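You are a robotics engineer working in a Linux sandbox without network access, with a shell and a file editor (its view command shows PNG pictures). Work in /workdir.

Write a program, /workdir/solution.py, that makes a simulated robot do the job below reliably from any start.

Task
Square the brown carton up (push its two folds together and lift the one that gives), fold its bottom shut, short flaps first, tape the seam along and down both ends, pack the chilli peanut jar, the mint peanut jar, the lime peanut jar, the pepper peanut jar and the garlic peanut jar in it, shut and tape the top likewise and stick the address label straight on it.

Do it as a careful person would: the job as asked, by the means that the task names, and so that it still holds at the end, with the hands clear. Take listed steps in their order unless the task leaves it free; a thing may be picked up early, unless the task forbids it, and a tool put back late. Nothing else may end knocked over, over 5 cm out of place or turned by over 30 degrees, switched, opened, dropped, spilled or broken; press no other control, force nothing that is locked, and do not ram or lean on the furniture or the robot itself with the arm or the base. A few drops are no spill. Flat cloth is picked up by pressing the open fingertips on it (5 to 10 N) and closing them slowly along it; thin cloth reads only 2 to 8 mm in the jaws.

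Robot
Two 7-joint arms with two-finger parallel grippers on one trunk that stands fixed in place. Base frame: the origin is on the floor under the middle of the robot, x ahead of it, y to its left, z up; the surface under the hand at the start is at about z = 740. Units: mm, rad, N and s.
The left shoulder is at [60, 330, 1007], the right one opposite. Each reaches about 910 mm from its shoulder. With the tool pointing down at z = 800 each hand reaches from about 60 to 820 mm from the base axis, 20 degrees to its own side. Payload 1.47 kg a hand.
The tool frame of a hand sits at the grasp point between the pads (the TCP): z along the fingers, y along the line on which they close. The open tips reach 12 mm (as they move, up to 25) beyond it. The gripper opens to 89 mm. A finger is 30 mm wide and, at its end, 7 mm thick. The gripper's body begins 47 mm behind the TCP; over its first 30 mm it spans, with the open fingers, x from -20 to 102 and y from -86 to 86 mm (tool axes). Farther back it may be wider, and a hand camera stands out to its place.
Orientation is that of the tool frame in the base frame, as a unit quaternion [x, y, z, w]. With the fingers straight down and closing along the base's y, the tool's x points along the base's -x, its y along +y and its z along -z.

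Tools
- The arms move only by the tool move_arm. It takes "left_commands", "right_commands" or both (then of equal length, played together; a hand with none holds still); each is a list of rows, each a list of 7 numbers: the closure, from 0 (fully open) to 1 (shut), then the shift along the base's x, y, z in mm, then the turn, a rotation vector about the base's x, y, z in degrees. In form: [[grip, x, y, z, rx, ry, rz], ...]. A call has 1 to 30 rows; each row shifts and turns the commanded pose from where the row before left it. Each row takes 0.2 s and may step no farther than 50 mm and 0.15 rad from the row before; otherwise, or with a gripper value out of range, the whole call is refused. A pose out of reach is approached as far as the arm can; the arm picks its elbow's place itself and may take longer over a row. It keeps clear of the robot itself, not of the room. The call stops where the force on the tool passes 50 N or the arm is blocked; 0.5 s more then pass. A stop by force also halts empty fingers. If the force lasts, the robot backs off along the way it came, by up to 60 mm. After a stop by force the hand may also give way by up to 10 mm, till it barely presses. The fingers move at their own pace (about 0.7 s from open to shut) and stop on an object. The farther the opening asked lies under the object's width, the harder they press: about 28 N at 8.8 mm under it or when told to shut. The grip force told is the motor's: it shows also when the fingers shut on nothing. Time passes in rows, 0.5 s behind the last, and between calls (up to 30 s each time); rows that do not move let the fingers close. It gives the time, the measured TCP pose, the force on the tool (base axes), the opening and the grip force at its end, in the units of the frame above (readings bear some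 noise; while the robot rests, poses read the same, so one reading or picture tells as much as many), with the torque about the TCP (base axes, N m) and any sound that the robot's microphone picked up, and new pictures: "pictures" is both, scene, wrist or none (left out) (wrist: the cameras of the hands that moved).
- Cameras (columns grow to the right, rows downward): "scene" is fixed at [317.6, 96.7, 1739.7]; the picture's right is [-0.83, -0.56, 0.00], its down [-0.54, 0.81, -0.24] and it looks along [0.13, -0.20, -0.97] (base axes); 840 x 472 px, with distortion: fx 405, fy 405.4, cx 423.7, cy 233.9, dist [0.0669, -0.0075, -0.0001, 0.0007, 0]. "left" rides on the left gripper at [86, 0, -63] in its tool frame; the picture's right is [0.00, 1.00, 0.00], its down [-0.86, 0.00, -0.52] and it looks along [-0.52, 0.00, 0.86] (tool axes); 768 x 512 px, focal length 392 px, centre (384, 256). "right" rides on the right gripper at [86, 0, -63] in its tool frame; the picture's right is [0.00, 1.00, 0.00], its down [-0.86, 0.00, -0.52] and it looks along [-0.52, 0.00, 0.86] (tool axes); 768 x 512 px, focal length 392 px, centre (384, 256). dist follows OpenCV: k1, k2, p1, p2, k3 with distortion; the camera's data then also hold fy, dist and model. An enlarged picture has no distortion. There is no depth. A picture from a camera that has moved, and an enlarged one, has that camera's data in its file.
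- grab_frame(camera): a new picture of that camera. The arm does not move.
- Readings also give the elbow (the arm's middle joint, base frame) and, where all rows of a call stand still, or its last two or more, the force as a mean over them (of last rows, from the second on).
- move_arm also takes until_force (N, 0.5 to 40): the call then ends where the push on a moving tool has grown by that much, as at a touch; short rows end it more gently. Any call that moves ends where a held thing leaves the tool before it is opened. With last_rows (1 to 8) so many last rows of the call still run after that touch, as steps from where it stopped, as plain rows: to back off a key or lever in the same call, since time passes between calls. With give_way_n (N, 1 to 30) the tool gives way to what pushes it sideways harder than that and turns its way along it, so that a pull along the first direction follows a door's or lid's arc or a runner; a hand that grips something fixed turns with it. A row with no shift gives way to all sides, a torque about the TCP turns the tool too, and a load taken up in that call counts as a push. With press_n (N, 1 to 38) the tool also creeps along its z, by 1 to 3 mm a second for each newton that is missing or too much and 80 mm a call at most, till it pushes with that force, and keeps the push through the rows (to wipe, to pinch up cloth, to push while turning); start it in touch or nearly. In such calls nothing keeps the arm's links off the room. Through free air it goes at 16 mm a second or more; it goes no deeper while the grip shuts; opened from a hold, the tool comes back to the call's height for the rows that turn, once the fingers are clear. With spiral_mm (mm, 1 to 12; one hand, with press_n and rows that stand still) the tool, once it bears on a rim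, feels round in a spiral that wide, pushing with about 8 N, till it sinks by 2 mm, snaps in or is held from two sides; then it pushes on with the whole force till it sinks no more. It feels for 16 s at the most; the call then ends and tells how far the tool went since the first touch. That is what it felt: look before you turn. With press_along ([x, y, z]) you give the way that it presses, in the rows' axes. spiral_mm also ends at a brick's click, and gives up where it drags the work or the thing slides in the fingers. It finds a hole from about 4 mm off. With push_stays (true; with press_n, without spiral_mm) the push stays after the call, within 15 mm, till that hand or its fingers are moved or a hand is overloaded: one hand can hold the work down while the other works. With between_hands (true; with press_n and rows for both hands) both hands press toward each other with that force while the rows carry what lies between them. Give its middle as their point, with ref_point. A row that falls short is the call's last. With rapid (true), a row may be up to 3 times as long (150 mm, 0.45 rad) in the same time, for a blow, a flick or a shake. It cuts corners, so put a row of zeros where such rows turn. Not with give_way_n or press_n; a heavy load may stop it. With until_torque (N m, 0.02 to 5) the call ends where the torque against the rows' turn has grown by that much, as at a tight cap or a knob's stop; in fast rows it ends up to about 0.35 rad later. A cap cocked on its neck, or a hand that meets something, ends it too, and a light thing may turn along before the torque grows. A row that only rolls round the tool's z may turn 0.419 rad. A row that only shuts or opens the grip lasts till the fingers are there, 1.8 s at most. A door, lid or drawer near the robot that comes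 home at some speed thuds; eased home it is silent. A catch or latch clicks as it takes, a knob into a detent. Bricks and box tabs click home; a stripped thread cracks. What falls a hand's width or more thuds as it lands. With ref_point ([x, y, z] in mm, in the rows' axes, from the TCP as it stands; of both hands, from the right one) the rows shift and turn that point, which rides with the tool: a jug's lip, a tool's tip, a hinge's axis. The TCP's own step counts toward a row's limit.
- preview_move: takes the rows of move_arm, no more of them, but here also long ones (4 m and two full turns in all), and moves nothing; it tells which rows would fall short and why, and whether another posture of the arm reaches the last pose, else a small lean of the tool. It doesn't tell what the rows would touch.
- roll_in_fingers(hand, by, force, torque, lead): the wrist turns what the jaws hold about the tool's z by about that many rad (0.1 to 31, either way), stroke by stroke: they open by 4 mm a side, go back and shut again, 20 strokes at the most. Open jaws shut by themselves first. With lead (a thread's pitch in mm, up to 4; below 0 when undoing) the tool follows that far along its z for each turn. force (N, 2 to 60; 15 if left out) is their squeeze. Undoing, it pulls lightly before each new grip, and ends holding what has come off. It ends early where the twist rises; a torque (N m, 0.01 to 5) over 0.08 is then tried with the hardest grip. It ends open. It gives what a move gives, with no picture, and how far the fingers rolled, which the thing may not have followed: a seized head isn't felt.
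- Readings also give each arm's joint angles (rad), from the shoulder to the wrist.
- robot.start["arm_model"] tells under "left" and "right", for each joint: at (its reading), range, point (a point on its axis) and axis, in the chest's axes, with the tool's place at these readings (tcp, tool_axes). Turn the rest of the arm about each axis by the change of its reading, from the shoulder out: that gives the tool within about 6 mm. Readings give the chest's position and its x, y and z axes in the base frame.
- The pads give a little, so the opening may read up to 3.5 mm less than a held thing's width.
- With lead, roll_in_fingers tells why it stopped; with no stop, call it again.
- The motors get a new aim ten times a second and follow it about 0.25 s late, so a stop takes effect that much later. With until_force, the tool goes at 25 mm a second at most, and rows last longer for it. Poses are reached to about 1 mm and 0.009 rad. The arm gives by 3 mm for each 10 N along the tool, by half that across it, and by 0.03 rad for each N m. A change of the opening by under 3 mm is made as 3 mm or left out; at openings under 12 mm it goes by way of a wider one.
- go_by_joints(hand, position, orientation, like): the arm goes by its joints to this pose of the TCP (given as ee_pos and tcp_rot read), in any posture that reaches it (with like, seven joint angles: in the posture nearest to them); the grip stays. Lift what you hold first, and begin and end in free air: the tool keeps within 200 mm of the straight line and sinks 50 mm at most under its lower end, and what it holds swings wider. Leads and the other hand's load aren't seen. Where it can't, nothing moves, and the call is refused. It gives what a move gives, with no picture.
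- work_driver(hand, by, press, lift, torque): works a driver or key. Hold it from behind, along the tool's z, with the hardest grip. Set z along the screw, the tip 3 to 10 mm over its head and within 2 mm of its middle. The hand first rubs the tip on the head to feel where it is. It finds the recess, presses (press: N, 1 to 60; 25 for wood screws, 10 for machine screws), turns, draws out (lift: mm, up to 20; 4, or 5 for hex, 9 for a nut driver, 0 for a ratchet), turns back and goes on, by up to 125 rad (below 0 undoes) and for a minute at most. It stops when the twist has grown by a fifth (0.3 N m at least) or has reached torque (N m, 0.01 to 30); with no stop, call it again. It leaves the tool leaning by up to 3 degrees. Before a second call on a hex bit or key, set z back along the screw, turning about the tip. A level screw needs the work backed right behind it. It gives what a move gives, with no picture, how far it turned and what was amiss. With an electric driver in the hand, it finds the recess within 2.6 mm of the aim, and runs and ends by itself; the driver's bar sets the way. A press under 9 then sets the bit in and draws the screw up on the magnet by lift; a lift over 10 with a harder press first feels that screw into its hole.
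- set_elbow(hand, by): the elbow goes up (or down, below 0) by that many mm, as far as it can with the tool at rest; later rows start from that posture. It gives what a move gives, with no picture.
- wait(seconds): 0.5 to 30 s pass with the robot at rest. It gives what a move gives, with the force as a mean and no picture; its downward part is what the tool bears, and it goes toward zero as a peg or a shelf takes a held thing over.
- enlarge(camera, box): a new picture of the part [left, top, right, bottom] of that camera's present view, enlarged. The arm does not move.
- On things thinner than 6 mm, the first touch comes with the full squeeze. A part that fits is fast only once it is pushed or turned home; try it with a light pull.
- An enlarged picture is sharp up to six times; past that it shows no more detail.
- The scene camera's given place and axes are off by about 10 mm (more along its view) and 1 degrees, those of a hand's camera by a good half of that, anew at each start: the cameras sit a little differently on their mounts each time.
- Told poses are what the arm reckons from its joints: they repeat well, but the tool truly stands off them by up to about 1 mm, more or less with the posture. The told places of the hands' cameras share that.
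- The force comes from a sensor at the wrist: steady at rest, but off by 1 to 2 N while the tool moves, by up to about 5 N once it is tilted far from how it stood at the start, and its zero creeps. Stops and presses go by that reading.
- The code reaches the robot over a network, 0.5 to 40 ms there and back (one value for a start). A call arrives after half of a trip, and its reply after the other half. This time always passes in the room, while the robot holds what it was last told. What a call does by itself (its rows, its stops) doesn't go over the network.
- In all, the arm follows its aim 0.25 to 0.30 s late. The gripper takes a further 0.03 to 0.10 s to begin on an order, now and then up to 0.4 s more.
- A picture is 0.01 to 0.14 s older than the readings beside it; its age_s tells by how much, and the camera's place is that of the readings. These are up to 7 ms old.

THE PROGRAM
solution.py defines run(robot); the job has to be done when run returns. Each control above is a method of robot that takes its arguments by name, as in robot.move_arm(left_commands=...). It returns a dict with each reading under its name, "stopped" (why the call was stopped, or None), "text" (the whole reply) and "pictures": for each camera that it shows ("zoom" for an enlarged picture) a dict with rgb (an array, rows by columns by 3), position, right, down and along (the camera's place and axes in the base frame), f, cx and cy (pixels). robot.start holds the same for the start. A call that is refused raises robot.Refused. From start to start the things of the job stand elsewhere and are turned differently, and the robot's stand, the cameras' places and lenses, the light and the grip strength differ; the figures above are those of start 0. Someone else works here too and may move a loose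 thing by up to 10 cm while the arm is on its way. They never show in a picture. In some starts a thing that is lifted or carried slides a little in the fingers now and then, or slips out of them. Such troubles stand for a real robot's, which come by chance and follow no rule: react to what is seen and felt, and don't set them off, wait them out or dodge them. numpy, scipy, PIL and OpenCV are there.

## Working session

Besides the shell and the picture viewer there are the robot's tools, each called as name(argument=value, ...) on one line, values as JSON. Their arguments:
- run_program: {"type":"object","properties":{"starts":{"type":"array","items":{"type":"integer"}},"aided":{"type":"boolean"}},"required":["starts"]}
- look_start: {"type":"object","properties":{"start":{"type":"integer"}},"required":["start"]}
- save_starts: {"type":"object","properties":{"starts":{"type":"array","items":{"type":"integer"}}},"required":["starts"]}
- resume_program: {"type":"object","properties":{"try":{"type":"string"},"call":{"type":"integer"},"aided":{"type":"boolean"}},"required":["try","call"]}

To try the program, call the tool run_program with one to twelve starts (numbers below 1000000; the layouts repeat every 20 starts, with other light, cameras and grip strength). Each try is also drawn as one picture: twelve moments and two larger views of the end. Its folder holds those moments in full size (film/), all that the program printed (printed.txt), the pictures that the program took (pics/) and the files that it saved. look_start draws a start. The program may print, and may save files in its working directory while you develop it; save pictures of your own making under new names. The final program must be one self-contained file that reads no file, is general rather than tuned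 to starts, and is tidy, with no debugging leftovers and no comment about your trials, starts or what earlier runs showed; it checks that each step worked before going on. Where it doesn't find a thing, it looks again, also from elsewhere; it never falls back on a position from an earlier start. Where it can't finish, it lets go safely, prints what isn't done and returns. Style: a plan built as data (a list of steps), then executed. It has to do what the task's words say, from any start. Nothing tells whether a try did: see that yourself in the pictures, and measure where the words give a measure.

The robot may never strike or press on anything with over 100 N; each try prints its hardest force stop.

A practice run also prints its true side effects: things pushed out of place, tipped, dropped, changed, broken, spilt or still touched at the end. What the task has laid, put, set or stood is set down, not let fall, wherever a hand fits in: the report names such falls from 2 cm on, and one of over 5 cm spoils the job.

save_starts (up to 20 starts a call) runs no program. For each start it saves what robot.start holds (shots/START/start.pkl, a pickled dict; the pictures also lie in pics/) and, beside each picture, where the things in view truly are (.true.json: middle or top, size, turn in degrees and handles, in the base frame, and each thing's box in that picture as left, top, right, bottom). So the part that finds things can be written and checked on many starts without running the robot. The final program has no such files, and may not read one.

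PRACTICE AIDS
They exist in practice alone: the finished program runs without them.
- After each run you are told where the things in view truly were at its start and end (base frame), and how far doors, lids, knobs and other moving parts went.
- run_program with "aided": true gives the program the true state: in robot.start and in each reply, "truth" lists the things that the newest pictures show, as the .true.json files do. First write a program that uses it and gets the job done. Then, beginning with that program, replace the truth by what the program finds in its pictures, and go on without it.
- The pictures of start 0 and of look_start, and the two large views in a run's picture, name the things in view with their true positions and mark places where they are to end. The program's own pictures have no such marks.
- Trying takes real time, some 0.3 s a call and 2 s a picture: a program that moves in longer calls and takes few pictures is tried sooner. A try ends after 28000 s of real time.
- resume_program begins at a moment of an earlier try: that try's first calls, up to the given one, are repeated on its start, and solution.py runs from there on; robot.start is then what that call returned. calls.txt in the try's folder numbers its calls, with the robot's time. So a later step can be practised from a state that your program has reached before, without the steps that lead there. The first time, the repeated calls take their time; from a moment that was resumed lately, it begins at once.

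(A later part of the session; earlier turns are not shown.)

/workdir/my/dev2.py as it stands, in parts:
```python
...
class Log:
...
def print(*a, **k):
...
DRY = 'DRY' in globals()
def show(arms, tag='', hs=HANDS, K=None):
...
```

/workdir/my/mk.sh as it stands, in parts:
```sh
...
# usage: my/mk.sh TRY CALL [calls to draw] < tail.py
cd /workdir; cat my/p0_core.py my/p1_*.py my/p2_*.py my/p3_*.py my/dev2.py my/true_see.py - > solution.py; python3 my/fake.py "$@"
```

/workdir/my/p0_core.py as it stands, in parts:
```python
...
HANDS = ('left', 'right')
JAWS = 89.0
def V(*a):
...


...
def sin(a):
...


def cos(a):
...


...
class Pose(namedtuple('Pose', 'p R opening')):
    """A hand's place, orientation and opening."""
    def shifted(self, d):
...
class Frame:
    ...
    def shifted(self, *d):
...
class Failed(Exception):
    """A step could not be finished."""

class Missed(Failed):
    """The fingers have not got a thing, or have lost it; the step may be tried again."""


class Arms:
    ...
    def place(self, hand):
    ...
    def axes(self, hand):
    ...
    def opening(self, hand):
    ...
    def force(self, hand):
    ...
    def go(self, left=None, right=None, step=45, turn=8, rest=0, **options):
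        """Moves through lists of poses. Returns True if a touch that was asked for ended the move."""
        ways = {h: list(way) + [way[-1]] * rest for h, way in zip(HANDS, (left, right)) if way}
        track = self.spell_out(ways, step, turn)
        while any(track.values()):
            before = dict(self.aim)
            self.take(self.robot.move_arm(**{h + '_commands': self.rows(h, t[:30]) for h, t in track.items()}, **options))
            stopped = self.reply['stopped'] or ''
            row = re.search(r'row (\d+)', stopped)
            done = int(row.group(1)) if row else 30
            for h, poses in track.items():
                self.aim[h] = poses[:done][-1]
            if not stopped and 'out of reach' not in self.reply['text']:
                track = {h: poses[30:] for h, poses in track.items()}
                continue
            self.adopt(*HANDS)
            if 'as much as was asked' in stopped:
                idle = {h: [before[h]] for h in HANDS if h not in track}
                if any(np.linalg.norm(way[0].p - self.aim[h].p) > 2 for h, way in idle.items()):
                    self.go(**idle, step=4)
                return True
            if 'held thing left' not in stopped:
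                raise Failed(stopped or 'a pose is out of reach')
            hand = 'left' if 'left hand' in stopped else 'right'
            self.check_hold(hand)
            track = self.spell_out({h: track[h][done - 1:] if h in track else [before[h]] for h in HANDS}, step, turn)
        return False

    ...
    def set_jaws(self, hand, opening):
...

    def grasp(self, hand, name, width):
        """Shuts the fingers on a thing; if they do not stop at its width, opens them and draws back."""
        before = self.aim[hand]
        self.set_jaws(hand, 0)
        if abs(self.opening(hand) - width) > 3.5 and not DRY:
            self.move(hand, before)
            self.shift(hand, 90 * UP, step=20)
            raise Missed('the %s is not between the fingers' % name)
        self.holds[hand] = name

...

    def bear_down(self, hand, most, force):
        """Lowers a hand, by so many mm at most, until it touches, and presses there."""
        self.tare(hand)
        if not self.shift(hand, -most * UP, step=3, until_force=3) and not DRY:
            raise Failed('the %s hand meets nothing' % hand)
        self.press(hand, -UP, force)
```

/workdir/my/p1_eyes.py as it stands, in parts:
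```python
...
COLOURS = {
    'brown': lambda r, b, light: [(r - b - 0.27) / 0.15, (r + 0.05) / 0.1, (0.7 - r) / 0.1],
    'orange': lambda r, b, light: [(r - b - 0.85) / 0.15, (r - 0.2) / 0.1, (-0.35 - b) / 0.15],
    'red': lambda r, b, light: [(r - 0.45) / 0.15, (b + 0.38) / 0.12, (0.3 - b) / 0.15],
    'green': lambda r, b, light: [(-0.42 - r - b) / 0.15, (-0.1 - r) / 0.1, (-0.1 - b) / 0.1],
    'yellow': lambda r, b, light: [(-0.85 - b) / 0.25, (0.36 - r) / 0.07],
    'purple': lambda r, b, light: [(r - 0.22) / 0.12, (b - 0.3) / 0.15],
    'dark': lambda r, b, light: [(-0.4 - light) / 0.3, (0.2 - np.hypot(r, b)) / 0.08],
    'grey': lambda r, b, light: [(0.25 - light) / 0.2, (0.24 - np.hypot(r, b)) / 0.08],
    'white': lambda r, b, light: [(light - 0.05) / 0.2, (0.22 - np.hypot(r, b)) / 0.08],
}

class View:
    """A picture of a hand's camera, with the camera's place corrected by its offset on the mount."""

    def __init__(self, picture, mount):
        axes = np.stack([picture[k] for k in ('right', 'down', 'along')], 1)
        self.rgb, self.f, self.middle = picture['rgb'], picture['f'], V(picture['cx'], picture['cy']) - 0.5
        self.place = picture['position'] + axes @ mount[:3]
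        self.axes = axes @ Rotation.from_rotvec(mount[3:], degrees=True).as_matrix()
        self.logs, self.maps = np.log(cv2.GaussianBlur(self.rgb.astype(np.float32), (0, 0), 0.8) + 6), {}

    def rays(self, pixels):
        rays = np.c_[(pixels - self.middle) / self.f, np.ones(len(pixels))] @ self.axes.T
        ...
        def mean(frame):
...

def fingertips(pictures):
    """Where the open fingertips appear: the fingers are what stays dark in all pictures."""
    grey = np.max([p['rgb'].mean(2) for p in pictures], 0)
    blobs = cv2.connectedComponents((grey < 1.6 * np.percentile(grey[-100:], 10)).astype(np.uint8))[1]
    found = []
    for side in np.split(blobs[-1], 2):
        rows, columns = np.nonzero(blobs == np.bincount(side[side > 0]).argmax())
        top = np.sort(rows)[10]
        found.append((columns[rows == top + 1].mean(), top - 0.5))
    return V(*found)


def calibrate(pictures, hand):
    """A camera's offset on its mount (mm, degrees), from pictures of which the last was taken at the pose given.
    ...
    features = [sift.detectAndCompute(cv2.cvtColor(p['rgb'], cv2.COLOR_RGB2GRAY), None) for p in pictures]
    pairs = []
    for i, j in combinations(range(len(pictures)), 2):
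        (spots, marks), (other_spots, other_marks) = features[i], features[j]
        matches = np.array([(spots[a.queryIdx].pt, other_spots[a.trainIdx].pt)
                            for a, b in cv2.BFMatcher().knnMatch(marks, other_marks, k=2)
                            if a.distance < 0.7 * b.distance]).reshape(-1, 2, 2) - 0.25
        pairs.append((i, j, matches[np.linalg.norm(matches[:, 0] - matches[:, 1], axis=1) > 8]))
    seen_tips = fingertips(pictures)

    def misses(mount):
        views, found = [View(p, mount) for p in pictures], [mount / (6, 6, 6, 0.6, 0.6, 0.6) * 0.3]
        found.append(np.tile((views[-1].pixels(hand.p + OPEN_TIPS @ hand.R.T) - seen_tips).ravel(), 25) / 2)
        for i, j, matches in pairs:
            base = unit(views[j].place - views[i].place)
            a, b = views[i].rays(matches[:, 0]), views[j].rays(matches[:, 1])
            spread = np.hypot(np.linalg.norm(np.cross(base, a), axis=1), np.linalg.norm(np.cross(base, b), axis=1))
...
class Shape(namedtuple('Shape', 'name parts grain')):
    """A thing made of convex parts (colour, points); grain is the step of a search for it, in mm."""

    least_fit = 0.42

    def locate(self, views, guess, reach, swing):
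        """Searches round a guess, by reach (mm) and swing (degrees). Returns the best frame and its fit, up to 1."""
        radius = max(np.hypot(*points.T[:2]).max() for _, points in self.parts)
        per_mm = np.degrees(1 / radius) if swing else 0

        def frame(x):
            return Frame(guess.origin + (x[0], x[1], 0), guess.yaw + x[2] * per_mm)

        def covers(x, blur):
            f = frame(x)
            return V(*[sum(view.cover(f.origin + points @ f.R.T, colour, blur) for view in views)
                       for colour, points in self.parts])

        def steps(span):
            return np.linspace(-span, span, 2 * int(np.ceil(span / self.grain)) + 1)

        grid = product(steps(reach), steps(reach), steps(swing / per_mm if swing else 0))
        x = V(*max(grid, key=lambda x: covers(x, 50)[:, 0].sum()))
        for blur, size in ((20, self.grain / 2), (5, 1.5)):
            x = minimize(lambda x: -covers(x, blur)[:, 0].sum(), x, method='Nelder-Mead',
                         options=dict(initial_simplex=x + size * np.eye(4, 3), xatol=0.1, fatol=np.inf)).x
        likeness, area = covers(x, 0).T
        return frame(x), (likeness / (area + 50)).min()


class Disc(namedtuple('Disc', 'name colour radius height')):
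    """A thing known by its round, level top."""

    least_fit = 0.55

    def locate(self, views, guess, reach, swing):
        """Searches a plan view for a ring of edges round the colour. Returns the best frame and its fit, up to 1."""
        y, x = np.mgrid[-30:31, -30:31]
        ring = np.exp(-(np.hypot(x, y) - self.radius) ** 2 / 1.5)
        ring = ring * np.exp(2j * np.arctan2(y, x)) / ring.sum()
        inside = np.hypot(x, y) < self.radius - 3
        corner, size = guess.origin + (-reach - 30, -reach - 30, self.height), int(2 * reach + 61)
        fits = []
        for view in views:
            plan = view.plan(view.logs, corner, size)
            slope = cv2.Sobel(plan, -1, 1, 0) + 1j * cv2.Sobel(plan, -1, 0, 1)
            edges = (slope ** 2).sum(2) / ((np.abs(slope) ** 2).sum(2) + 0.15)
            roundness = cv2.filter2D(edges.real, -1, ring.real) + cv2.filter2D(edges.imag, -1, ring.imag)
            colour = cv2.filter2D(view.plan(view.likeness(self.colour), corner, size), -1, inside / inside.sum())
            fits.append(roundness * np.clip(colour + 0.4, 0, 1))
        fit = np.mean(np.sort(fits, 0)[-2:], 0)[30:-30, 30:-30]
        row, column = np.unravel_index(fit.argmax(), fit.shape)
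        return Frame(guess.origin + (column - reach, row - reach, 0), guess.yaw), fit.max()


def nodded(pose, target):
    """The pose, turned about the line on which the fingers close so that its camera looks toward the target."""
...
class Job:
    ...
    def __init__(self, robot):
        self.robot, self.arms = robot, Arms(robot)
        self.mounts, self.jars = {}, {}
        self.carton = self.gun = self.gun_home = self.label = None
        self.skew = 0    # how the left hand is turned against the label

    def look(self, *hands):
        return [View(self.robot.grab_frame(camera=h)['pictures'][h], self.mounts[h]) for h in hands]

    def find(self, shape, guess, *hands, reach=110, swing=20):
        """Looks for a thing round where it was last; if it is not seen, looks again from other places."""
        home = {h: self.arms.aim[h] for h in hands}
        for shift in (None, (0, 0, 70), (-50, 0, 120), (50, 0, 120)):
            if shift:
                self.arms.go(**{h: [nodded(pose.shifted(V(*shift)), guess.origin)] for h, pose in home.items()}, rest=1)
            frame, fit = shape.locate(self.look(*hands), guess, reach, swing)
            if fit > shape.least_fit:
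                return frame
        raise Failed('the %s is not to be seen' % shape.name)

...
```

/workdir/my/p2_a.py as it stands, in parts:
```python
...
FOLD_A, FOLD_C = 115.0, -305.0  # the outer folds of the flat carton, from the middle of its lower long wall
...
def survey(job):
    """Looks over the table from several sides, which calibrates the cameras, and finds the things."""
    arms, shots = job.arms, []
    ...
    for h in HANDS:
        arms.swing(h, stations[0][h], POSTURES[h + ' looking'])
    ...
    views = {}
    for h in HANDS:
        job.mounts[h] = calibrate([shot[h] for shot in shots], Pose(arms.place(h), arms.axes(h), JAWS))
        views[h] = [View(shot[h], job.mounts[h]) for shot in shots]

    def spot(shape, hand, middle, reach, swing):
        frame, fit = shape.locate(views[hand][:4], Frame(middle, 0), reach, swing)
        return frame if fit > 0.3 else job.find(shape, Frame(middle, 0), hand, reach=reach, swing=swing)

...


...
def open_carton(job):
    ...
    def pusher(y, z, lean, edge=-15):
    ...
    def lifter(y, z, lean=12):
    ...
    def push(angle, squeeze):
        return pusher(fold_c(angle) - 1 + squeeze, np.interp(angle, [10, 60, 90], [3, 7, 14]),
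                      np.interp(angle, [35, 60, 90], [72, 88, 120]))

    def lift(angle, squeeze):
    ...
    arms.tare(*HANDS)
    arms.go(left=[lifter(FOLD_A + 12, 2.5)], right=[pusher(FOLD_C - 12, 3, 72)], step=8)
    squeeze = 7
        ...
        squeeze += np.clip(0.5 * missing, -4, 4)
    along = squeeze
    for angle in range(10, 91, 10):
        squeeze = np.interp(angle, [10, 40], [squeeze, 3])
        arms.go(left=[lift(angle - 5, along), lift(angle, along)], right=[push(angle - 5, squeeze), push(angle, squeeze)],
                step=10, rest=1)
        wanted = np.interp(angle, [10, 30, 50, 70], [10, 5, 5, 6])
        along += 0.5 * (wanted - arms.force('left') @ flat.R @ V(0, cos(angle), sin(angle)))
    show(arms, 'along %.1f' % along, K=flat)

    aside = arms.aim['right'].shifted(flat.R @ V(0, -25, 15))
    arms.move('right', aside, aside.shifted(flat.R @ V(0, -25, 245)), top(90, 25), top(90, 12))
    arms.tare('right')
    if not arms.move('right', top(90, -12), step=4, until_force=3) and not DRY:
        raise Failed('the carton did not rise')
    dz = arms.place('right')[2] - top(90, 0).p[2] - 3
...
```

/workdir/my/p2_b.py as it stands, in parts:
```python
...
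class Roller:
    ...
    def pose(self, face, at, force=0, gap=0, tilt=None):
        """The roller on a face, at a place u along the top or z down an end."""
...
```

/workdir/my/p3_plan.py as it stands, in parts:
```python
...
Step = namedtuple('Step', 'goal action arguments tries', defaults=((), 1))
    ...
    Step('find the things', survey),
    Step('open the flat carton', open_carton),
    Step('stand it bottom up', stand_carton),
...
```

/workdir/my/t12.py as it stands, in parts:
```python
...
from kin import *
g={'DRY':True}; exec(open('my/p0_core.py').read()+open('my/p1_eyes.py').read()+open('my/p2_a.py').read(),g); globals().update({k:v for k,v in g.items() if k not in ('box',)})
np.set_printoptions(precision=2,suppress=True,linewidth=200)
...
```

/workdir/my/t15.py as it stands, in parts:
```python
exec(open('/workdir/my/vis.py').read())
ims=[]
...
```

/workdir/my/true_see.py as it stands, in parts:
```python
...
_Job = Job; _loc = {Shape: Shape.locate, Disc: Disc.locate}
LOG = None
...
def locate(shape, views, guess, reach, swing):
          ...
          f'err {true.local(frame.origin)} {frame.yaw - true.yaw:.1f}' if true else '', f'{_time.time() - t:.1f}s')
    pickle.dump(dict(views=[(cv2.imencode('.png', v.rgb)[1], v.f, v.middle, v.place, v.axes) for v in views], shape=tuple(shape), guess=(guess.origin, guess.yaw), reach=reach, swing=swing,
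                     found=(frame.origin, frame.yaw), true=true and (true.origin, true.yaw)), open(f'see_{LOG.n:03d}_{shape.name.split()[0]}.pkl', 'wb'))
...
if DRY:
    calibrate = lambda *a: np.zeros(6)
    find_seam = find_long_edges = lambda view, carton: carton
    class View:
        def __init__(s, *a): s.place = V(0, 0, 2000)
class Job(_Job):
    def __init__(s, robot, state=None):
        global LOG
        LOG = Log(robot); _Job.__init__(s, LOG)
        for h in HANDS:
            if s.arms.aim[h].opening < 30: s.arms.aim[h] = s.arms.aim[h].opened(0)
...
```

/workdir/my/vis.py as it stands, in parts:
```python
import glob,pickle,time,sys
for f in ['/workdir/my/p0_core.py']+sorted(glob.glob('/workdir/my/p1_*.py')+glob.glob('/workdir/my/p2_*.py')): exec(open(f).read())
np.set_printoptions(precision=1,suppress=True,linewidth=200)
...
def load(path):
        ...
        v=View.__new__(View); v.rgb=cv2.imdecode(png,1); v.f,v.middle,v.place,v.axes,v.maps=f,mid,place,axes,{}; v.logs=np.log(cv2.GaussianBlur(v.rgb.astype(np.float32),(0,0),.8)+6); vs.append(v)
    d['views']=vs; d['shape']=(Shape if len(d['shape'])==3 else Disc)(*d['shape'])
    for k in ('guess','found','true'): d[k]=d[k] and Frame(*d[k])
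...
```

```bash
cd /workdir; python3 - <<'E'
def sub(path,*pairs):
    s=open(path).read()
    for a,b in pairs:
        assert s.count(a)==1,(path,a,s.count(a)); s=s.replace(a,b)
    open(path,'w').write(s)
import inspect; open('my/ed.py','w').write('''def sub(path,*pairs):
    s=open(path).read()
    for a,b in pairs:
        assert s.count(a)==1,(path,a,s.count(a)); s=s.replace(a,b)
    open(path,'w').write(s)
''')
sub('my/p1_eyes.py',
("""    'brown': lambda r, b, light: [(r - b - 0.27) / 0.15, (r + 0.05) / 0.1, (0.7 - r) / 0.1],
    'orange': lambda r, b, light: [(r - b - 0.85) / 0.15, (r - 0.2) / 0.1, (-0.35 - b) / 0.15],
    'red': lambda r, b, light: [(r - 0.45) / 0.15, (b + 0.38) / 0.12, (0.3 - b) / 0.15],
    'green': lambda r, b, light: [(-0.42 - r - b) / 0.15, (-0.1 - r) / 0.1, (-0.1 - b) / 0.1],
    'yellow': lambda r, b, light: [(-0.85 - b) / 0.25, (0.36 - r) / 0.07],
    'purple': lambda r, b, light: [(r - 0.22) / 0.12, (b - 0.3) / 0.15],
    'dark': lambda r, b, light: [(-0.4 - light) / 0.3, (0.2 - np.hypot(r, b)) / 0.08],
    'grey': lambda r, b, light: [(0.25 - light) / 0.2, (0.24 - np.hypot(r, b)) / 0.08],
    'white': lambda r, b, light: [(light - 0.05) / 0.2, (0.22 - np.hypot(r, b)) / 0.08],
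""","""    'brown': lambda r, b, light: [(r - b - 0.21) / 0.15, (r + 0.08) / 0.1, (0.67 - r) / 0.1],
    'red': lambda r, b, light: [(r - 0.42) / 0.15, (b + 0.35) / 0.12, (0.33 - b) / 0.15],
    'green': lambda r, b, light: [(-0.42 - r - b) / 0.15, (-0.13 - r) / 0.1, (-0.07 - b) / 0.1],
    'yellow': lambda r, b, light: [(-0.82 - b) / 0.25, (0.33 - r) / 0.07],
    'purple': lambda r, b, light: [(r - 0.19) / 0.12, (b - 0.33) / 0.15],
    'dark': lambda r, b, light: [(-0.4 - light) / 0.3, (0.2 - np.hypot(r, b)) / 0.08],
    'grey': lambda r, b, light: [(0.25 - light) / 0.2, (0.22 - np.hypot(r, b)) / 0.08],
    'white': lambda r, b, light: [(light - 0.05) / 0.2, (0.22 - np.hypot(r, b)) / 0.08],
"""),
('''    """A picture of a hand's camera, with the camera's place corrected by its offset on the mount."""

    def __init__(self, picture, mount):''','''    """A picture of a hand's camera, corrected for the camera's offset on its mount and for its colour cast."""

    def __init__(self, picture, mount, cast=0):'''),
("(0, 0), 0.8) + 6), {}","(0, 0), 0.8) + 6) - np.float32(cast), {}"),
('''def fingertips(pictures):
    """Where the open fingertips appear: the fingers are what stays dark in all pictures."""
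    grey = np.max([p['rgb'].mean(2) for p in pictures], 0)
    blobs = cv2.connectedComponents((grey < 1.6 * np.percentile(grey[-100:], 10)).astype(np.uint8))[1]
    found = []
    for side in np.split(blobs[-1], 2):
        rows, columns = np.nonzero(blobs == np.bincount(side[side > 0]).argmax())
        top = np.sort(rows)[10]
        found.append((columns[rows == top + 1].mean(), top - 0.5))
    return V(*found)
''','''def fingers(pictures):
    """The pixels of each open finger: the fingers are what stays dark in all pictures."""
    grey = np.max([p['rgb'].mean(2) for p in pictures], 0)
    blobs = cv2.connectedComponents((grey < 1.6 * np.percentile(grey[-100:], 10)).astype(np.uint8))[1]
    return [blobs == np.bincount(side[side > 0]).argmax() for side in np.split(blobs[-1], 2)]


def tip_of(finger):
    rows, columns = np.nonzero(finger)
    top = np.sort(rows)[10]
    return V(columns[rows == top + 1].mean(), top - 0.5)


def colour_cast(pictures):
    """How far the colour of the grey fingers is from grey."""
    grey = np.any(fingers(pictures), 0)
    logs = np.log(np.mean([p['rgb'][grey] for p in pictures], (0, 1)) + 6)
    return logs - logs[1]
'''),
("    seen_tips = fingertips(pictures)","    seen_tips = V(*map(tip_of, fingers(pictures)))"),
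("    least_fit = 0.42","    least_fit = 0.25"),("    least_fit = 0.55","    least_fit = 0.4"),
("self.mounts, self.jars = {}, {}","self.mounts, self.casts, self.jars = {}, {}, {}"),
("['pictures'][h], self.mounts[h])","['pictures'][h], self.mounts[h], self.casts[h])"),
("""            if shift:
                self.arms.go(**{h: [nodded(pose.shifted(V(*shift)), guess.origin)] for h, pose in home.items()}, rest=1)
""","""            if shift:
                with suppress(OutOfReach):
                    self.arms.go(**{h: [nodded(pose.shifted(V(*shift)), guess.origin)] for h, pose in home.items()}, rest=1)
"""))
sub('my/p0_core.py',
('''class Missed(Failed):''','''class OutOfReach(Failed):
    """A hand could only go part of the way."""


class Missed(Failed):'''),
("""                raise Failed(stopped or 'a pose is out of reach')""","""                raise Failed(stopped) if stopped else OutOfReach('a pose is out of reach')"""),
('''    def grasp(self, hand, name, width):
        """Shuts the fingers on a thing; if they do not stop at its width, opens them and draws back."""
        before = self.aim[hand]
        self.set_jaws(hand, 0)
        if abs(self.opening(hand) - width) > 3.5 and not DRY:''','''    def grasp(self, hand, name, width, opening=0):
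        """Closes the fingers on a thing; if they do not stop at its width, opens them and draws back."""
        before = self.aim[hand]
        self.set_jaws(hand, opening)
        if abs(self.opening(hand) - width) > 2.2 and not DRY:'''),
("""rest=2)


    def bear_down""","""rest=2)

    def bear_down"""))
sub('my/p2_a.py',
("""        job.mounts[h] = calibrate([shot[h] for shot in shots], Pose(arms.place(h), arms.axes(h), JAWS))
        views[h] = [View(shot[h], job.mounts[h]) for shot in shots]
""","""        pictures = [shot[h] for shot in shots]
        job.mounts[h] = calibrate(pictures, Pose(arms.place(h), arms.axes(h), JAWS))
        job.casts[h] = colour_cast(pictures)
        views[h] = [View(p, job.mounts[h], job.casts[h]) for p in pictures]
"""),
("frame if fit > 0.3 else","frame if fit > shape.least_fit else"),
("np.interp(angle, [10, 60, 90], [3, 7, 14])","np.interp(angle, [20, 40, 60, 90], [0.5, 4, 7, 14])"),
("right=[pusher(FOLD_C - 12, 3, 72)], step=8)","right=[pusher(FOLD_C - 12, 2, 72)], step=8)"),
("""    along = squeeze
    for angle in range(10, 91, 10):
        squeeze = np.interp(angle, [10, 40], [squeeze, 3])
        arms.go(left=[lift(angle - 5, along), lift(angle, along)], right=[push(angle - 5, squeeze), push(angle, squeeze)],
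                step=10, rest=1)
        wanted = np.interp(angle, [10, 30, 50, 70], [10, 5, 5, 6])
        along += 0.5 * (wanted - arms.force('left') @ flat.R @ V(0, cos(angle), sin(angle)))
""","""    along = squeeze
    for angle in range(10, 91, 10):
        squeeze = np.interp(angle, [10, 40], [squeeze, 3])
        arms.go(left=[lift(angle - 5, along), lift(angle, along)], right=[push(angle - 5, squeeze), push(angle, squeeze)],
                step=10, rest=1)
        show(arms, 'lift %d' % angle, K=flat)
        if angle >= 40 and np.linalg.norm(arms.force('right')) > 20:
            arms.go(left=[lift(a, along) for a in range(angle, 0, -10)], right=[push(a, 0) for a in range(angle, 0, -10)], step=10)
            arms.go(left=[lift(2, -10), lifter(FOLD_A + 12, 105)], right=[push(2, -10), pusher(FOLD_C - 12, 105, 72)], step=15)
            job.carton = flat
            raise Missed('the fold does not give')
        wanted = np.interp(angle, [10, 30, 50, 70], [10, 5, 5, 6])
        along += 0.5 * (wanted - arms.force('left') @ flat.R @ V(0, cos(angle), sin(angle)))
"""))
sub('my/p3_plan.py',("Step('open the flat carton', open_carton),","Step('open the flat carton', open_carton, tries=3),"))
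sub('my/true_see.py',("    calibrate = lambda *a: np.zeros(6)\n","    calibrate = lambda *a: np.zeros(6)\n    colour_cast = lambda *a: np.zeros(3)\n"),
("for v in views], shape","for v in views], casts=[np.log(cv2.GaussianBlur(v.rgb.astype(np.float32), (0, 0), 0.8) + 6)[0, 0] - v.logs[0, 0] for v in views], shape"),
("        LOG = Log(robot); _Job.__init__(s, LOG)\n","        LOG = Log(robot); _Job.__init__(s, LOG); s.casts = {h: np.zeros(3) for h in HANDS}\n"))
sub('my/vis.py',("    d['views']=vs;","    for v,c in zip(vs,d.get('casts',[])): v.logs-=c\n    d['views']=vs;"))
E
cat > my/t16.py <<'E'
exec(open('/workdir/my/vis.py').read())
import collections
D=collections.defaultdict(list)
for run in sorted(glob.glob('/workdir/runs/07[12]_*'))[int(sys.argv[1])::2]:
    cast={}
    for name,h in (('chilli','left'),('flat','right')):
        d=load(glob.glob(run+f'/see_007_{name}.pkl')[0]); cast[h]=colour_cast([{'rgb':v.rgb} for v in d['views']])
    for f in sorted(glob.glob(run+'/see_*.pkl')):
        d=load(f); s=d['shape']; n=int(f.split('see_')[1][:3])
        if n==7: hs=['right' if s.name in('flat carton','tape gun') else 'left']*4
        elif len(d['views'])==2: hs=HANDS
        else: hs=['right' if s.name in('tape gun','address label') or (s.name=='carton' and s.parts[0][1][:,2].max()<10) else 'left']
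        for v,h in zip(d['views'],hs): v.logs-=np.float32(cast[h])
        fr,fit=s.locate(d['views'],d['found'],8,3 if d['swing'] else 0)
        D[s.name,n==7,round(fr.origin[2]/3)*3].append((round(fit,2),round(np.linalg.norm(fr.origin-d['found'].origin),1),run[-2:]))
for k in sorted(D): print(k,[(float(a),c) for a,b,c in sorted(D[k])[:4]],'shift',max(b for a,b,c in D[k] if a>0.2) )
E
(python3 my/t16.py 0 > /tmp/o0 & python3 my/t16.py 1 > /tmp/o1; wait); cat /tmp/o0 /tmp/o1 | sort
```

```text
('address label', False, 816) [(-0.95, '35'), (-0.93, '38'), (-0.93, '32'), (-0.82, '47')] shift 0.0
('address label', False, 816) [(-0.95, '40'), (-0.83, '48'), (-0.73, '44'), (-0.71, '46')] shift 0.1
('address label', False, 846) [(0.81, '37'), (0.84, '37'), (0.86, '48'), (0.88, '48')] shift 0.4
('address label', False, 846) [(0.84, '47'), (0.89, '32'), (0.9, '35'), (0.9, '38')] shift 0.2
('address label', True, 816) [(0.65, '45'), (0.67, '41'), (0.67, '38'), (0.71, '35')] shift 0.1
('address label', True, 816) [(0.72, '33'), (0.78, '48'), (0.79, '37'), (0.8, '20')] shift 0.1
('carton', False, 837) [(0.49, '42'), (0.52, '40'), (0.53, '44'), (0.55, '33')] shift 5.2
('carton', False, 837) [(0.5, '38'), (0.52, '47'), (0.55, '35'), (0.57, '41')] shift 4.5
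('carton', False, 870) [(0.81, '42'), (0.83, '37'), (0.83, '33'), (0.83, '44')] shift 0.4
('carton', False, 870) [(0.83, '38'), (0.84, '41'), (0.84, '32'), (0.84, '35')] shift 0.5
('carton', False, 933) [(0.44, '40'), (0.44, '42'), (0.46, '40'), (0.46, '48')] shift 2.7
('carton', False, 933) [(0.45, '45'), (0.46, '35'), (0.47, '47'), (0.47, '38')] shift 0.9
('chilli jar', False, 747) [(0.7099999785423279, '48'), (0.75, '37'), (0.7599999904632568, '33'), (0.7599999904632568, '40')] shift 0.0
('chilli jar', False, 747) [(0.7200000286102295, '32'), (0.7300000190734863, '38'), (0.7300000190734863, '47'), (0.75, '35')] shift 0.0
('chilli jar', False, 750) [(0.6899999976158142, '46'), (0.699999988079071, '37'), (0.7200000286102295, '48'), (0.7300000190734863, '33')] shift 0.0
('chilli jar', False, 750) [(0.699999988079071, '35'), (0.7200000286102295, '38'), (0.7300000190734863, '32'), (0.7599999904632568, '41')] shift 0.0
('chilli jar', True, 750) [(0.8600000143051147, '45'), (0.8700000047683716, '32'), (0.8700000047683716, '38'), (0.8700000047683716, '41')] shift 0.0
('chilli jar', True, 750) [(0.8700000047683716, '20'), (0.8700000047683716, '30'), (0.8700000047683716, '37'), (0.8700000047683716, '40')] shift 0.0
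('flat carton', False, 741) [(0.72, '37'), (0.76, '40'), (0.76, '44'), (0.77, '48')] shift 2.2
('flat carton', False, 741) [(0.76, '38'), (0.76, '45'), (0.76, '43'), (0.77, '41')] shift 1.7
('flat carton', True, 741) [(0.97, '44'), (0.98, '40'), (0.98, '37'), (0.98, '46')] shift 0.5
('flat carton', True, 741) [(0.97, '45'), (0.97, '41'), (0.98, '27'), (0.98, '38')] shift 0.8
('garlic jar', False, 747) [(0.8199999928474426, '46'), (0.8199999928474426, '37'), (0.8299999833106995, '44'), (0.8399999737739563, '40')] shift 1.0
('garlic jar', False, 747) [(0.8299999833106995, '38'), (0.8399999737739563, '47'), (0.8500000238418579, '32'), (0.8600000143051147, '35')] shift 0.0
('garlic jar', False, 750) [(0.800000011920929, '40'), (0.8299999833106995, '37'), (0.8299999833106995, '44'), (0.8399999737739563, '48')] shift 0.0
('garlic jar', False, 750) [(0.8100000023841858, '38'), (0.8199999928474426, '47'), (0.8399999737739563, '32'), (0.8399999737739563, '35')] shift 0.0
('garlic jar', True, 750) [(0.7900000214576721, '42'), (0.800000011920929, '30'), (0.800000011920929, '33'), (0.800000011920929, '37')] shift 0.0
('garlic jar', True, 750) [(0.800000011920929, '47'), (0.8100000023841858, '27'), (0.8100000023841858, '35'), (0.8100000023841858, '43')] shift 0.0
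('lime jar', False, 747) [(0.8500000238418579, '42'), (0.8700000047683716, '37'), (0.8700000047683716, '46'), (0.8700000047683716, '48')] shift 1.0
('lime jar', False, 747) [(0.8700000047683716, '32'), (0.8700000047683716, '35'), (0.8899999856948853, '38'), (0.8899999856948853, '47')] shift 0.0
('lime jar', False, 750) [(0.0, '33'), (0.0, '33'), (0.0, '33'), (0.0, '33')] shift 0.0
('lime jar', False, 750) [(0.029999999329447746, '41'), (0.07999999821186066, '41'), (0.09000000357627869, '41'), (0.11999999731779099, '41')] shift 0.0
('lime jar', True, 750) [(0.8600000143051147, '30'), (0.8600000143051147, '48'), (0.8700000047683716, '42'), (0.8799999952316284, '20')] shift 0.0
('lime jar', True, 750) [(0.8700000047683716, '27'), (0.8700000047683716, '32'), (0.8700000047683716, '43'), (0.8700000047683716, '47')] shift 0.0
('mint jar', False, 747) [(0.7200000286102295, '38'), (0.7300000190734863, '47'), (0.7699999809265137, '35'), (0.800000011920929, '32')] shift 0.0
('mint jar', False, 747) [(0.7699999809265137, '42'), (0.7900000214576721, '37'), (0.800000011920929, '44'), (0.800000011920929, '48')] shift 0.0
('mint jar', False, 750) [(0.7799999713897705, '38'), (0.8199999928474426, '32'), (0.8199999928474426, '41'), (0.8299999833106995, '47')] shift 0.0
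('mint jar', False, 750) [(0.8100000023841858, '46'), (0.8100000023841858, '48'), (0.8199999928474426, '46'), (0.8299999833106995, '40')] shift 0.0
('mint jar', True, 750) [(0.8100000023841858, '42'), (0.8100000023841858, '48'), (0.8199999928474426, '46'), (0.8399999737739563, '20')] shift 0.0
('mint jar', True, 750) [(0.8299999833106995, '32'), (0.8299999833106995, '38'), (0.8299999833106995, '41'), (0.8399999737739563, '35')] shift 0.0
('pepper jar', False, 747) [(0.5699999928474426, '38'), (0.5899999737739563, '32'), (0.5899999737739563, '47'), (0.6200000047683716, '35')] shift 0.0
('pepper jar', False, 747) [(0.6000000238418579, '40'), (0.6000000238418579, '48'), (0.6100000143051147, '44'), (0.6200000047683716, '46')] shift 0.0
('pepper jar', False, 750) [(0.6499999761581421, '35'), (0.6800000071525574, '38'), (0.699999988079071, '47'), (0.7300000190734863, '32')] shift 0.0
('pepper jar', False, 750) [(0.6800000071525574, '42'), (0.6800000071525574, '46'), (0.6899999976158142, '37'), (0.699999988079071, '44')] shift 0.0
('pepper jar', True, 750) [(0.7799999713897705, '42'), (0.7900000214576721, '48'), (0.800000011920929, '30'), (0.800000011920929, '33')] shift 0.0
('pepper jar', True, 750) [(0.7900000214576721, '45'), (0.800000011920929, '27'), (0.800000011920929, '32'), (0.800000011920929, '47')] shift 0.0
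('roller', False, 873) [(0.7, '38'), (0.77, '47'), (0.84, '35'), (0.9, '32')] shift 0.2
('roller', False, 873) [(0.8, '44'), (0.8, '40'), (0.82, '37'), (0.86, '46')] shift 2.0
('roller', False, 969) [(0.7, '40'), (0.71, '33'), (0.75, '46'), (0.79, '44')] shift 2.3
('roller', False, 969) [(0.74, '47'), (0.74, '45'), (0.78, '35'), (0.78, '38')] shift 1.1
('tape gun', False, 768) [(0.86, '38'), (0.87, '38'), (0.87, '38'), (0.88, '38')] shift 0.3
('tape gun', False, 768) [(0.89, '33'), (0.9, '33'), (0.9, '48'), (0.91, '44')] shift 0.3
('tape gun', True, 768) [(0.56, '45'), (0.7, '32'), (0.74, '38'), (0.8, '41')] shift 0.1
('tape gun', True, 768) [(0.6, '46'), (0.76, '48'), (0.78, '30'), (0.81, '20')] shift 0.1
```

```bash
cd /workdir; ls my; wc -l my/p*.py; cat my/mk.sh my/res.sh my/why.sh my/last.sh; cat my/p0_core.py
```

```text
a.png
b.png
base.py
cam.py
col.py
cols.py
dev.py
dev2.py
ed.py
fake.py
final.py
flaps.py
gfit.py
gun.py
kin.py
last.sh
lids.py
mk.sh
mont.py
opt.py
p0_core.py
p1_eyes.py
p2_a.py
p2_b.py
p2_c.py
p2_d.py
p3_plan.py
pics.py
plan.py
res.sh
res2.sh
seat.py
seq.py
slots.py
st.py
sv.py
t1.py
t10.py
t11.py
t12.py
t13.py
t14.py
t15.py
t16.py
t2.py
t3.py
t4.py
t5.py
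t6.py
t7.py
t8.py
t9.py
trk.py
true_see.py
v1.py
v2.py
vis.py
why.sh
  288 my/p0_core.py
  253 my/p1_eyes.py
  305 my/p2_a.py
  191 my/p2_b.py
  120 my/p2_c.py
  122 my/p2_d.py
   76 my/p3_plan.py
    9 my/pics.py
   26 my/plan.py
 1390 total
#!/bin/bash
# usage: my/mk.sh TRY CALL [calls to draw] < tail.py
cd /workdir; cat my/p0_core.py my/p1_*.py my/p2_*.py my/p3_*.py my/dev2.py my/true_see.py - > solution.py; python3 my/fake.py "$@"
#!/bin/bash
# usage: my/res.sh RUN JOBN FIRST LAST [CALL] : builds solution.py that resumes from the dumped state, at PLAN[FIRST..LAST]
cd /workdir; d=$(ls -d runs/$1* | head -1); n=${5:-$2}
printf 'def run(robot):\n    resume(robot, %s, %s, %s)\n' "$(cat $d/job_$2.txt)" $3 $4 | my/mk.sh $(basename $d) $n
#!/bin/bash
# usage: my/why.sh RUN [n] : troubles and ends of all the starts of a run
for d in /workdir/runs/$1_start*; do echo "--- $(basename $d)"; grep -E "Trying|refused|leant|thud|passed its|blocked|FAILED|Stopped|out of reach" $d/log.txt | cut -c1-190; done
#!/bin/bash
d=$(ls -d /workdir/runs/* | tail -1); echo $d; cat $d/log.txt | cut -c1-${1:-190}; tail -5 $d/printed.txt
import re
from collections import namedtuple
from contextlib import suppress
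from itertools import combinations, product

import cv2
import numpy as np
from scipy.ndimage import map_coordinates
from scipy.optimize import least_squares, minimize
from scipy.spatial.transform import Rotation

# ---------------------------------------------------------------- geometry

HANDS = ('left', 'right')
JAWS = 89.0


def V(*a):
    return np.array(a, float)


def unit(a):
    return np.asarray(a, float) / np.linalg.norm(a)


def sin(a):
    return np.sin(np.radians(a))


def cos(a):
    return np.cos(np.radians(a))


def rx(a):
    return Rotation.from_euler('x', a, degrees=True).as_matrix()


def ry(a):
    return Rotation.from_euler('y', a, degrees=True).as_matrix()


def rz(a):
    return Rotation.from_euler('z', a, degrees=True).as_matrix()


def wrap(a, period=360):
    return (a + period / 2) % period - period / 2


def turn_between(A, B):
    return Rotation.from_matrix(B @ A.T).as_rotvec()


def tips(opening):
    """How far the fingertips reach beyond the TCP."""
    return 12 + 12.5 * np.sqrt(max(0, 1 - (opening / JAWS) ** 2))


UP = V(0, 0, 1)
DOWN = np.diag([-1.0, 1.0, -1.0])    # fingers down, camera toward -x
ACROSS = rz(90) @ DOWN               # fingers down, camera toward -y
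AHEAD = rz(180) @ DOWN               # fingers down, camera toward +x


class Pose(namedtuple('Pose', 'p R opening')):
    """A hand's place, orientation and opening."""

    def shifted(self, d):
        return self._replace(p=self.p + d)

    def opened(self, opening):
        return self._replace(opening=opening)

    def toward(self, other, t):
        R = Rotation.from_rotvec(turn_between(self.R, other.R) * t).as_matrix() @ self.R
        return Pose(self.p + (other.p - self.p) * t, R, self.opening + (other.opening - self.opening) * t)


class Frame:
    """A level frame: its origin and its yaw (degrees) in the base frame."""

    def __init__(self, origin, yaw):
        self.origin, self.yaw, self.R = V(*origin), yaw, rz(yaw)

    def point(self, *p):
        return self.origin + self.R @ V(*p)

    def local(self, p):
        return (np.asarray(p) - self.origin) @ self.R

    def shifted(self, *d):
        return Frame(self.point(*d), self.yaw)

    def at_height(self, z):
        return Frame((*self.origin[:2], z), self.yaw)

    def toward(self, other, t):
        return Frame(self.origin + (other.origin - self.origin) * t, self.yaw + (other.yaw - self.yaw) * t)

    def hand(self, p, R, opening=0, part=None):
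        """The pose that puts a part of the tool (the middle of the fingertips, if none is named) at p."""
        part = (0, 0, tips(opening)) if part is None else part
        return Pose(self.point(*p) - self.R @ R @ V(*part), self.R @ R, opening)


# ---------------------------------------------------------------- moving

class Failed(Exception):
    """A step could not be finished."""


class OutOfReach(Failed):
    """A hand could only go part of the way."""


class Missed(Failed):
    """The fingers have not got a thing, or have lost it; the step may be tried again."""


class Arms:
    """Keeps the commanded poses and turns lists of poses into rows."""

    def __init__(self, robot):
        self.robot, self.reply = robot, robot.start
        self.aim = {h: Pose(self.place(h), self.axes(h), self.opening(h)) for h in HANDS}
        self.zero = {h: np.zeros(3) for h in HANDS}
        self.holds = {h: None for h in HANDS}
        self.heard = ''

    def place(self, hand):
        return V(*self.reply[hand + '_ee_pos'])

    def axes(self, hand):
        return Rotation.from_quat(self.reply[hand + '_tcp_rot']).as_matrix()

    def opening(self, hand):
        return self.reply[hand + '_grip_width']

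    def force(self, hand):
        return V(*self.reply.get(hand + '_mean force', self.reply[hand + '_contact_force'])) - self.zero[hand]

    def take(self, reply):
        self.reply = reply
        self.heard += ' ' + (reply.get('heard') or '')

    def adopt(self, *hands):
        """Takes the measured poses as the commanded ones."""
        for h in hands:
            self.aim[h] = Pose(self.place(h), self.axes(h), self.aim[h].opening)

    def tare(self, *hands):
        """Zeroes the force and the tracking error of hands that stand free."""
        self.take(self.robot.wait(seconds=0.5))
        self.adopt(*hands)
        for h in hands:
            self.zero[h] = self.zero[h] + self.force(h)

    def spell_out(self, ways, step, turn):
        """The hands' ways as equally long lists of poses, one for each row."""
        track = {h: [self.aim[h]] for h in ways}
        for k in range(max(map(len, ways.values()))):
            legs = {h: (track[h][-1], way[min(k, len(way) - 1)]) for h, way in ways.items()}
            rows = max(max(np.linalg.norm(b.p - a.p) / step, np.degrees(np.linalg.norm(turn_between(a.R, b.R))) / turn)
                       for a, b in legs.values())
            rows = max(1, int(np.ceil(rows)))
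            for h, (a, b) in legs.items():
                track[h] += [a.toward(b, (i + 1) / rows) for i in range(rows)]
        return {h: poses[1:] for h, poses in track.items()}

    def rows(self, hand, poses):
        return [[float(x) for x in (np.clip(1 - b.opening / JAWS, 0, 1), *(b.p - a.p), *np.degrees(turn_between(a.R, b.R)))]
                for a, b in zip([self.aim[hand]] + poses, poses)]

    def go(self, left=None, right=None, step=45, turn=8, rest=0, **options):
        """Moves through lists of poses. Returns True if a touch that was asked for ended the move."""
        ways = {h: list(way) + [way[-1]] * rest for h, way in zip(HANDS, (left, right)) if way}
        track = self.spell_out(ways, step, turn)
        while any(track.values()):
            before = dict(self.aim)
            self.take(self.robot.move_arm(**{h + '_commands': self.rows(h, t[:30]) for h, t in track.items()}, **options))
            stopped = self.reply['stopped'] or ''
            row = re.search(r'row (\d+)', stopped)
            done = int(row.group(1)) if row else 30
            for h, poses in track.items():
                self.aim[h] = poses[:done][-1]
            if not stopped and 'out of reach' not in self.reply['text']:
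                track = {h: poses[30:] for h, poses in track.items()}
                continue
            self.adopt(*HANDS)
            if 'as much as was asked' in stopped:
                idle = {h: [before[h]] for h in HANDS if h not in track}
                if any(np.linalg.norm(way[0].p - self.aim[h].p) > 2 for h, way in idle.items()):
                    self.go(**idle, step=4)
                return True
            if 'held thing left' not in stopped:
                raise Failed(stopped) if stopped else OutOfReach('a pose is out of reach')
            hand = 'left' if 'left hand' in stopped else 'right'
            self.check_hold(hand)
            track = self.spell_out({h: track[h][done - 1:] if h in track else [before[h]] for h in HANDS}, step, turn)
        return False

    def check_hold(self, hand):
        """Called when something is felt to leave a hand; that only matters if the hand was meant to hold it."""
        lost, self.holds[hand] = self.holds[hand], None
        if lost:
            raise Missed('the %s has slipped out of the fingers' % lost)

    def move(self, hand, *poses, **options):
        return self.go(**{hand: poses}, **options)

    def shift(self, hand, d, **options):
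        return self.move(hand, self.aim[hand].shifted(d), **options)

    def rise(self, hand, z):
        if self.aim[hand].p[2] < z:
            self.shift(hand, (z - self.aim[hand].p[2]) * UP, step=30)

    def set_jaws(self, hand, opening):
        self.move(hand, self.aim[hand].opened(opening))

    def grasp(self, hand, name, width, opening=0):
        """Closes the fingers on a thing; if they do not stop at its width, opens them and draws back."""
        before = self.aim[hand]
        self.set_jaws(hand, opening)
        if abs(self.opening(hand) - width) > 2.2 and not DRY:
            self.move(hand, before)
            self.shift(hand, 90 * UP, step=20)
            raise Missed('the %s is not between the fingers' % name)
        self.holds[hand] = name

    def release(self, hand, opening):
        self.holds[hand] = None
        self.set_jaws(hand, opening)

    def pose_at(self, hand, angles):
        """Where the joint angles put the hand."""
        start = self.robot.start
        model, chest = start['arm_model'][hand], np.array(start['chest axes']).T
        p, R = V(*model['tcp']), np.array(model['tool_axes']).T
        turns = Rotation.from_rotvec(np.array(model['axis']) * (angles - model['at'])[:, None]).as_matrix()
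        for point, turn in zip(model['point'][::-1], turns[::-1]):
            p, R = point + turn @ (p - point), turn @ R
        return Pose(start['chest position'] + chest @ p, chest @ R, self.aim[hand].opening)

    def angles_for(self, hand, pose, posture):
        """The joint angles that give the pose, with the upper arm turned as in the posture given."""
        def miss(angles):
            there = self.pose_at(hand, angles)
            return np.r_[(there.p - pose.p) / 300, turn_between(pose.R, there.R),
                         (angles - posture) * (0.002, 0.002, 0.03, 0.002, 0.002, 0.002, 0.002)]

        return least_squares(miss, posture, bounds=np.array(self.robot.start['arm_model'][hand]['range']).T).x

    def swing(self, hand, pose, posture, halvings=2):
        """Goes by the joints, through free air, into a posture like the one given; if refused, in two halves."""
        like = self.angles_for(hand, pose, posture)
        try:
            self.take(self.robot.go_by_joints(hand=hand, position=pose.p.tolist(), like=like.tolist(),
                                              orientation=Rotation.from_matrix(pose.R).as_quat().tolist()))
        except self.robot.Refused as refusal:
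            print('   refused', refusal, np.round(like, 2).tolist())  #dev
            if not halvings:
                raise Failed(str(refusal)) from None
            between = (like + self.reply[hand + '_joint angles']) / 2
            midway = self.pose_at(hand, between)._replace(p=(self.place(hand) + pose.p) / 2)
            self.swing(hand, midway, between, halvings - 1)
            self.swing(hand, pose, like, halvings - 1)
            return
        self.adopt(hand)
        if self.reply['stopped']:
            if 'held thing left' in self.reply['stopped']:
                self.check_hold(hand)
            raise Failed(self.reply['stopped'])

    def press(self, hand, way, force, tries=4):
        """Corrects the commanded pose along a direction until the hand pushes that way with the force given."""
        for _ in range(tries):
            missing = force + self.force(hand) @ way
            if abs(missing) < 0.15 * force:
                return
            self.shift(hand, way * np.clip(missing * 0.4, -6, 6), step=4, rest=2)

    def bear_down(self, hand, most, force):
        """Lowers a hand, by so many mm at most, until it touches, and presses there."""
        self.tare(hand)
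        if not self.shift(hand, -most * UP, step=3, until_force=3) and not DRY:
            raise Failed('the %s hand meets nothing' % hand)
        self.press(hand, -UP, force)
```

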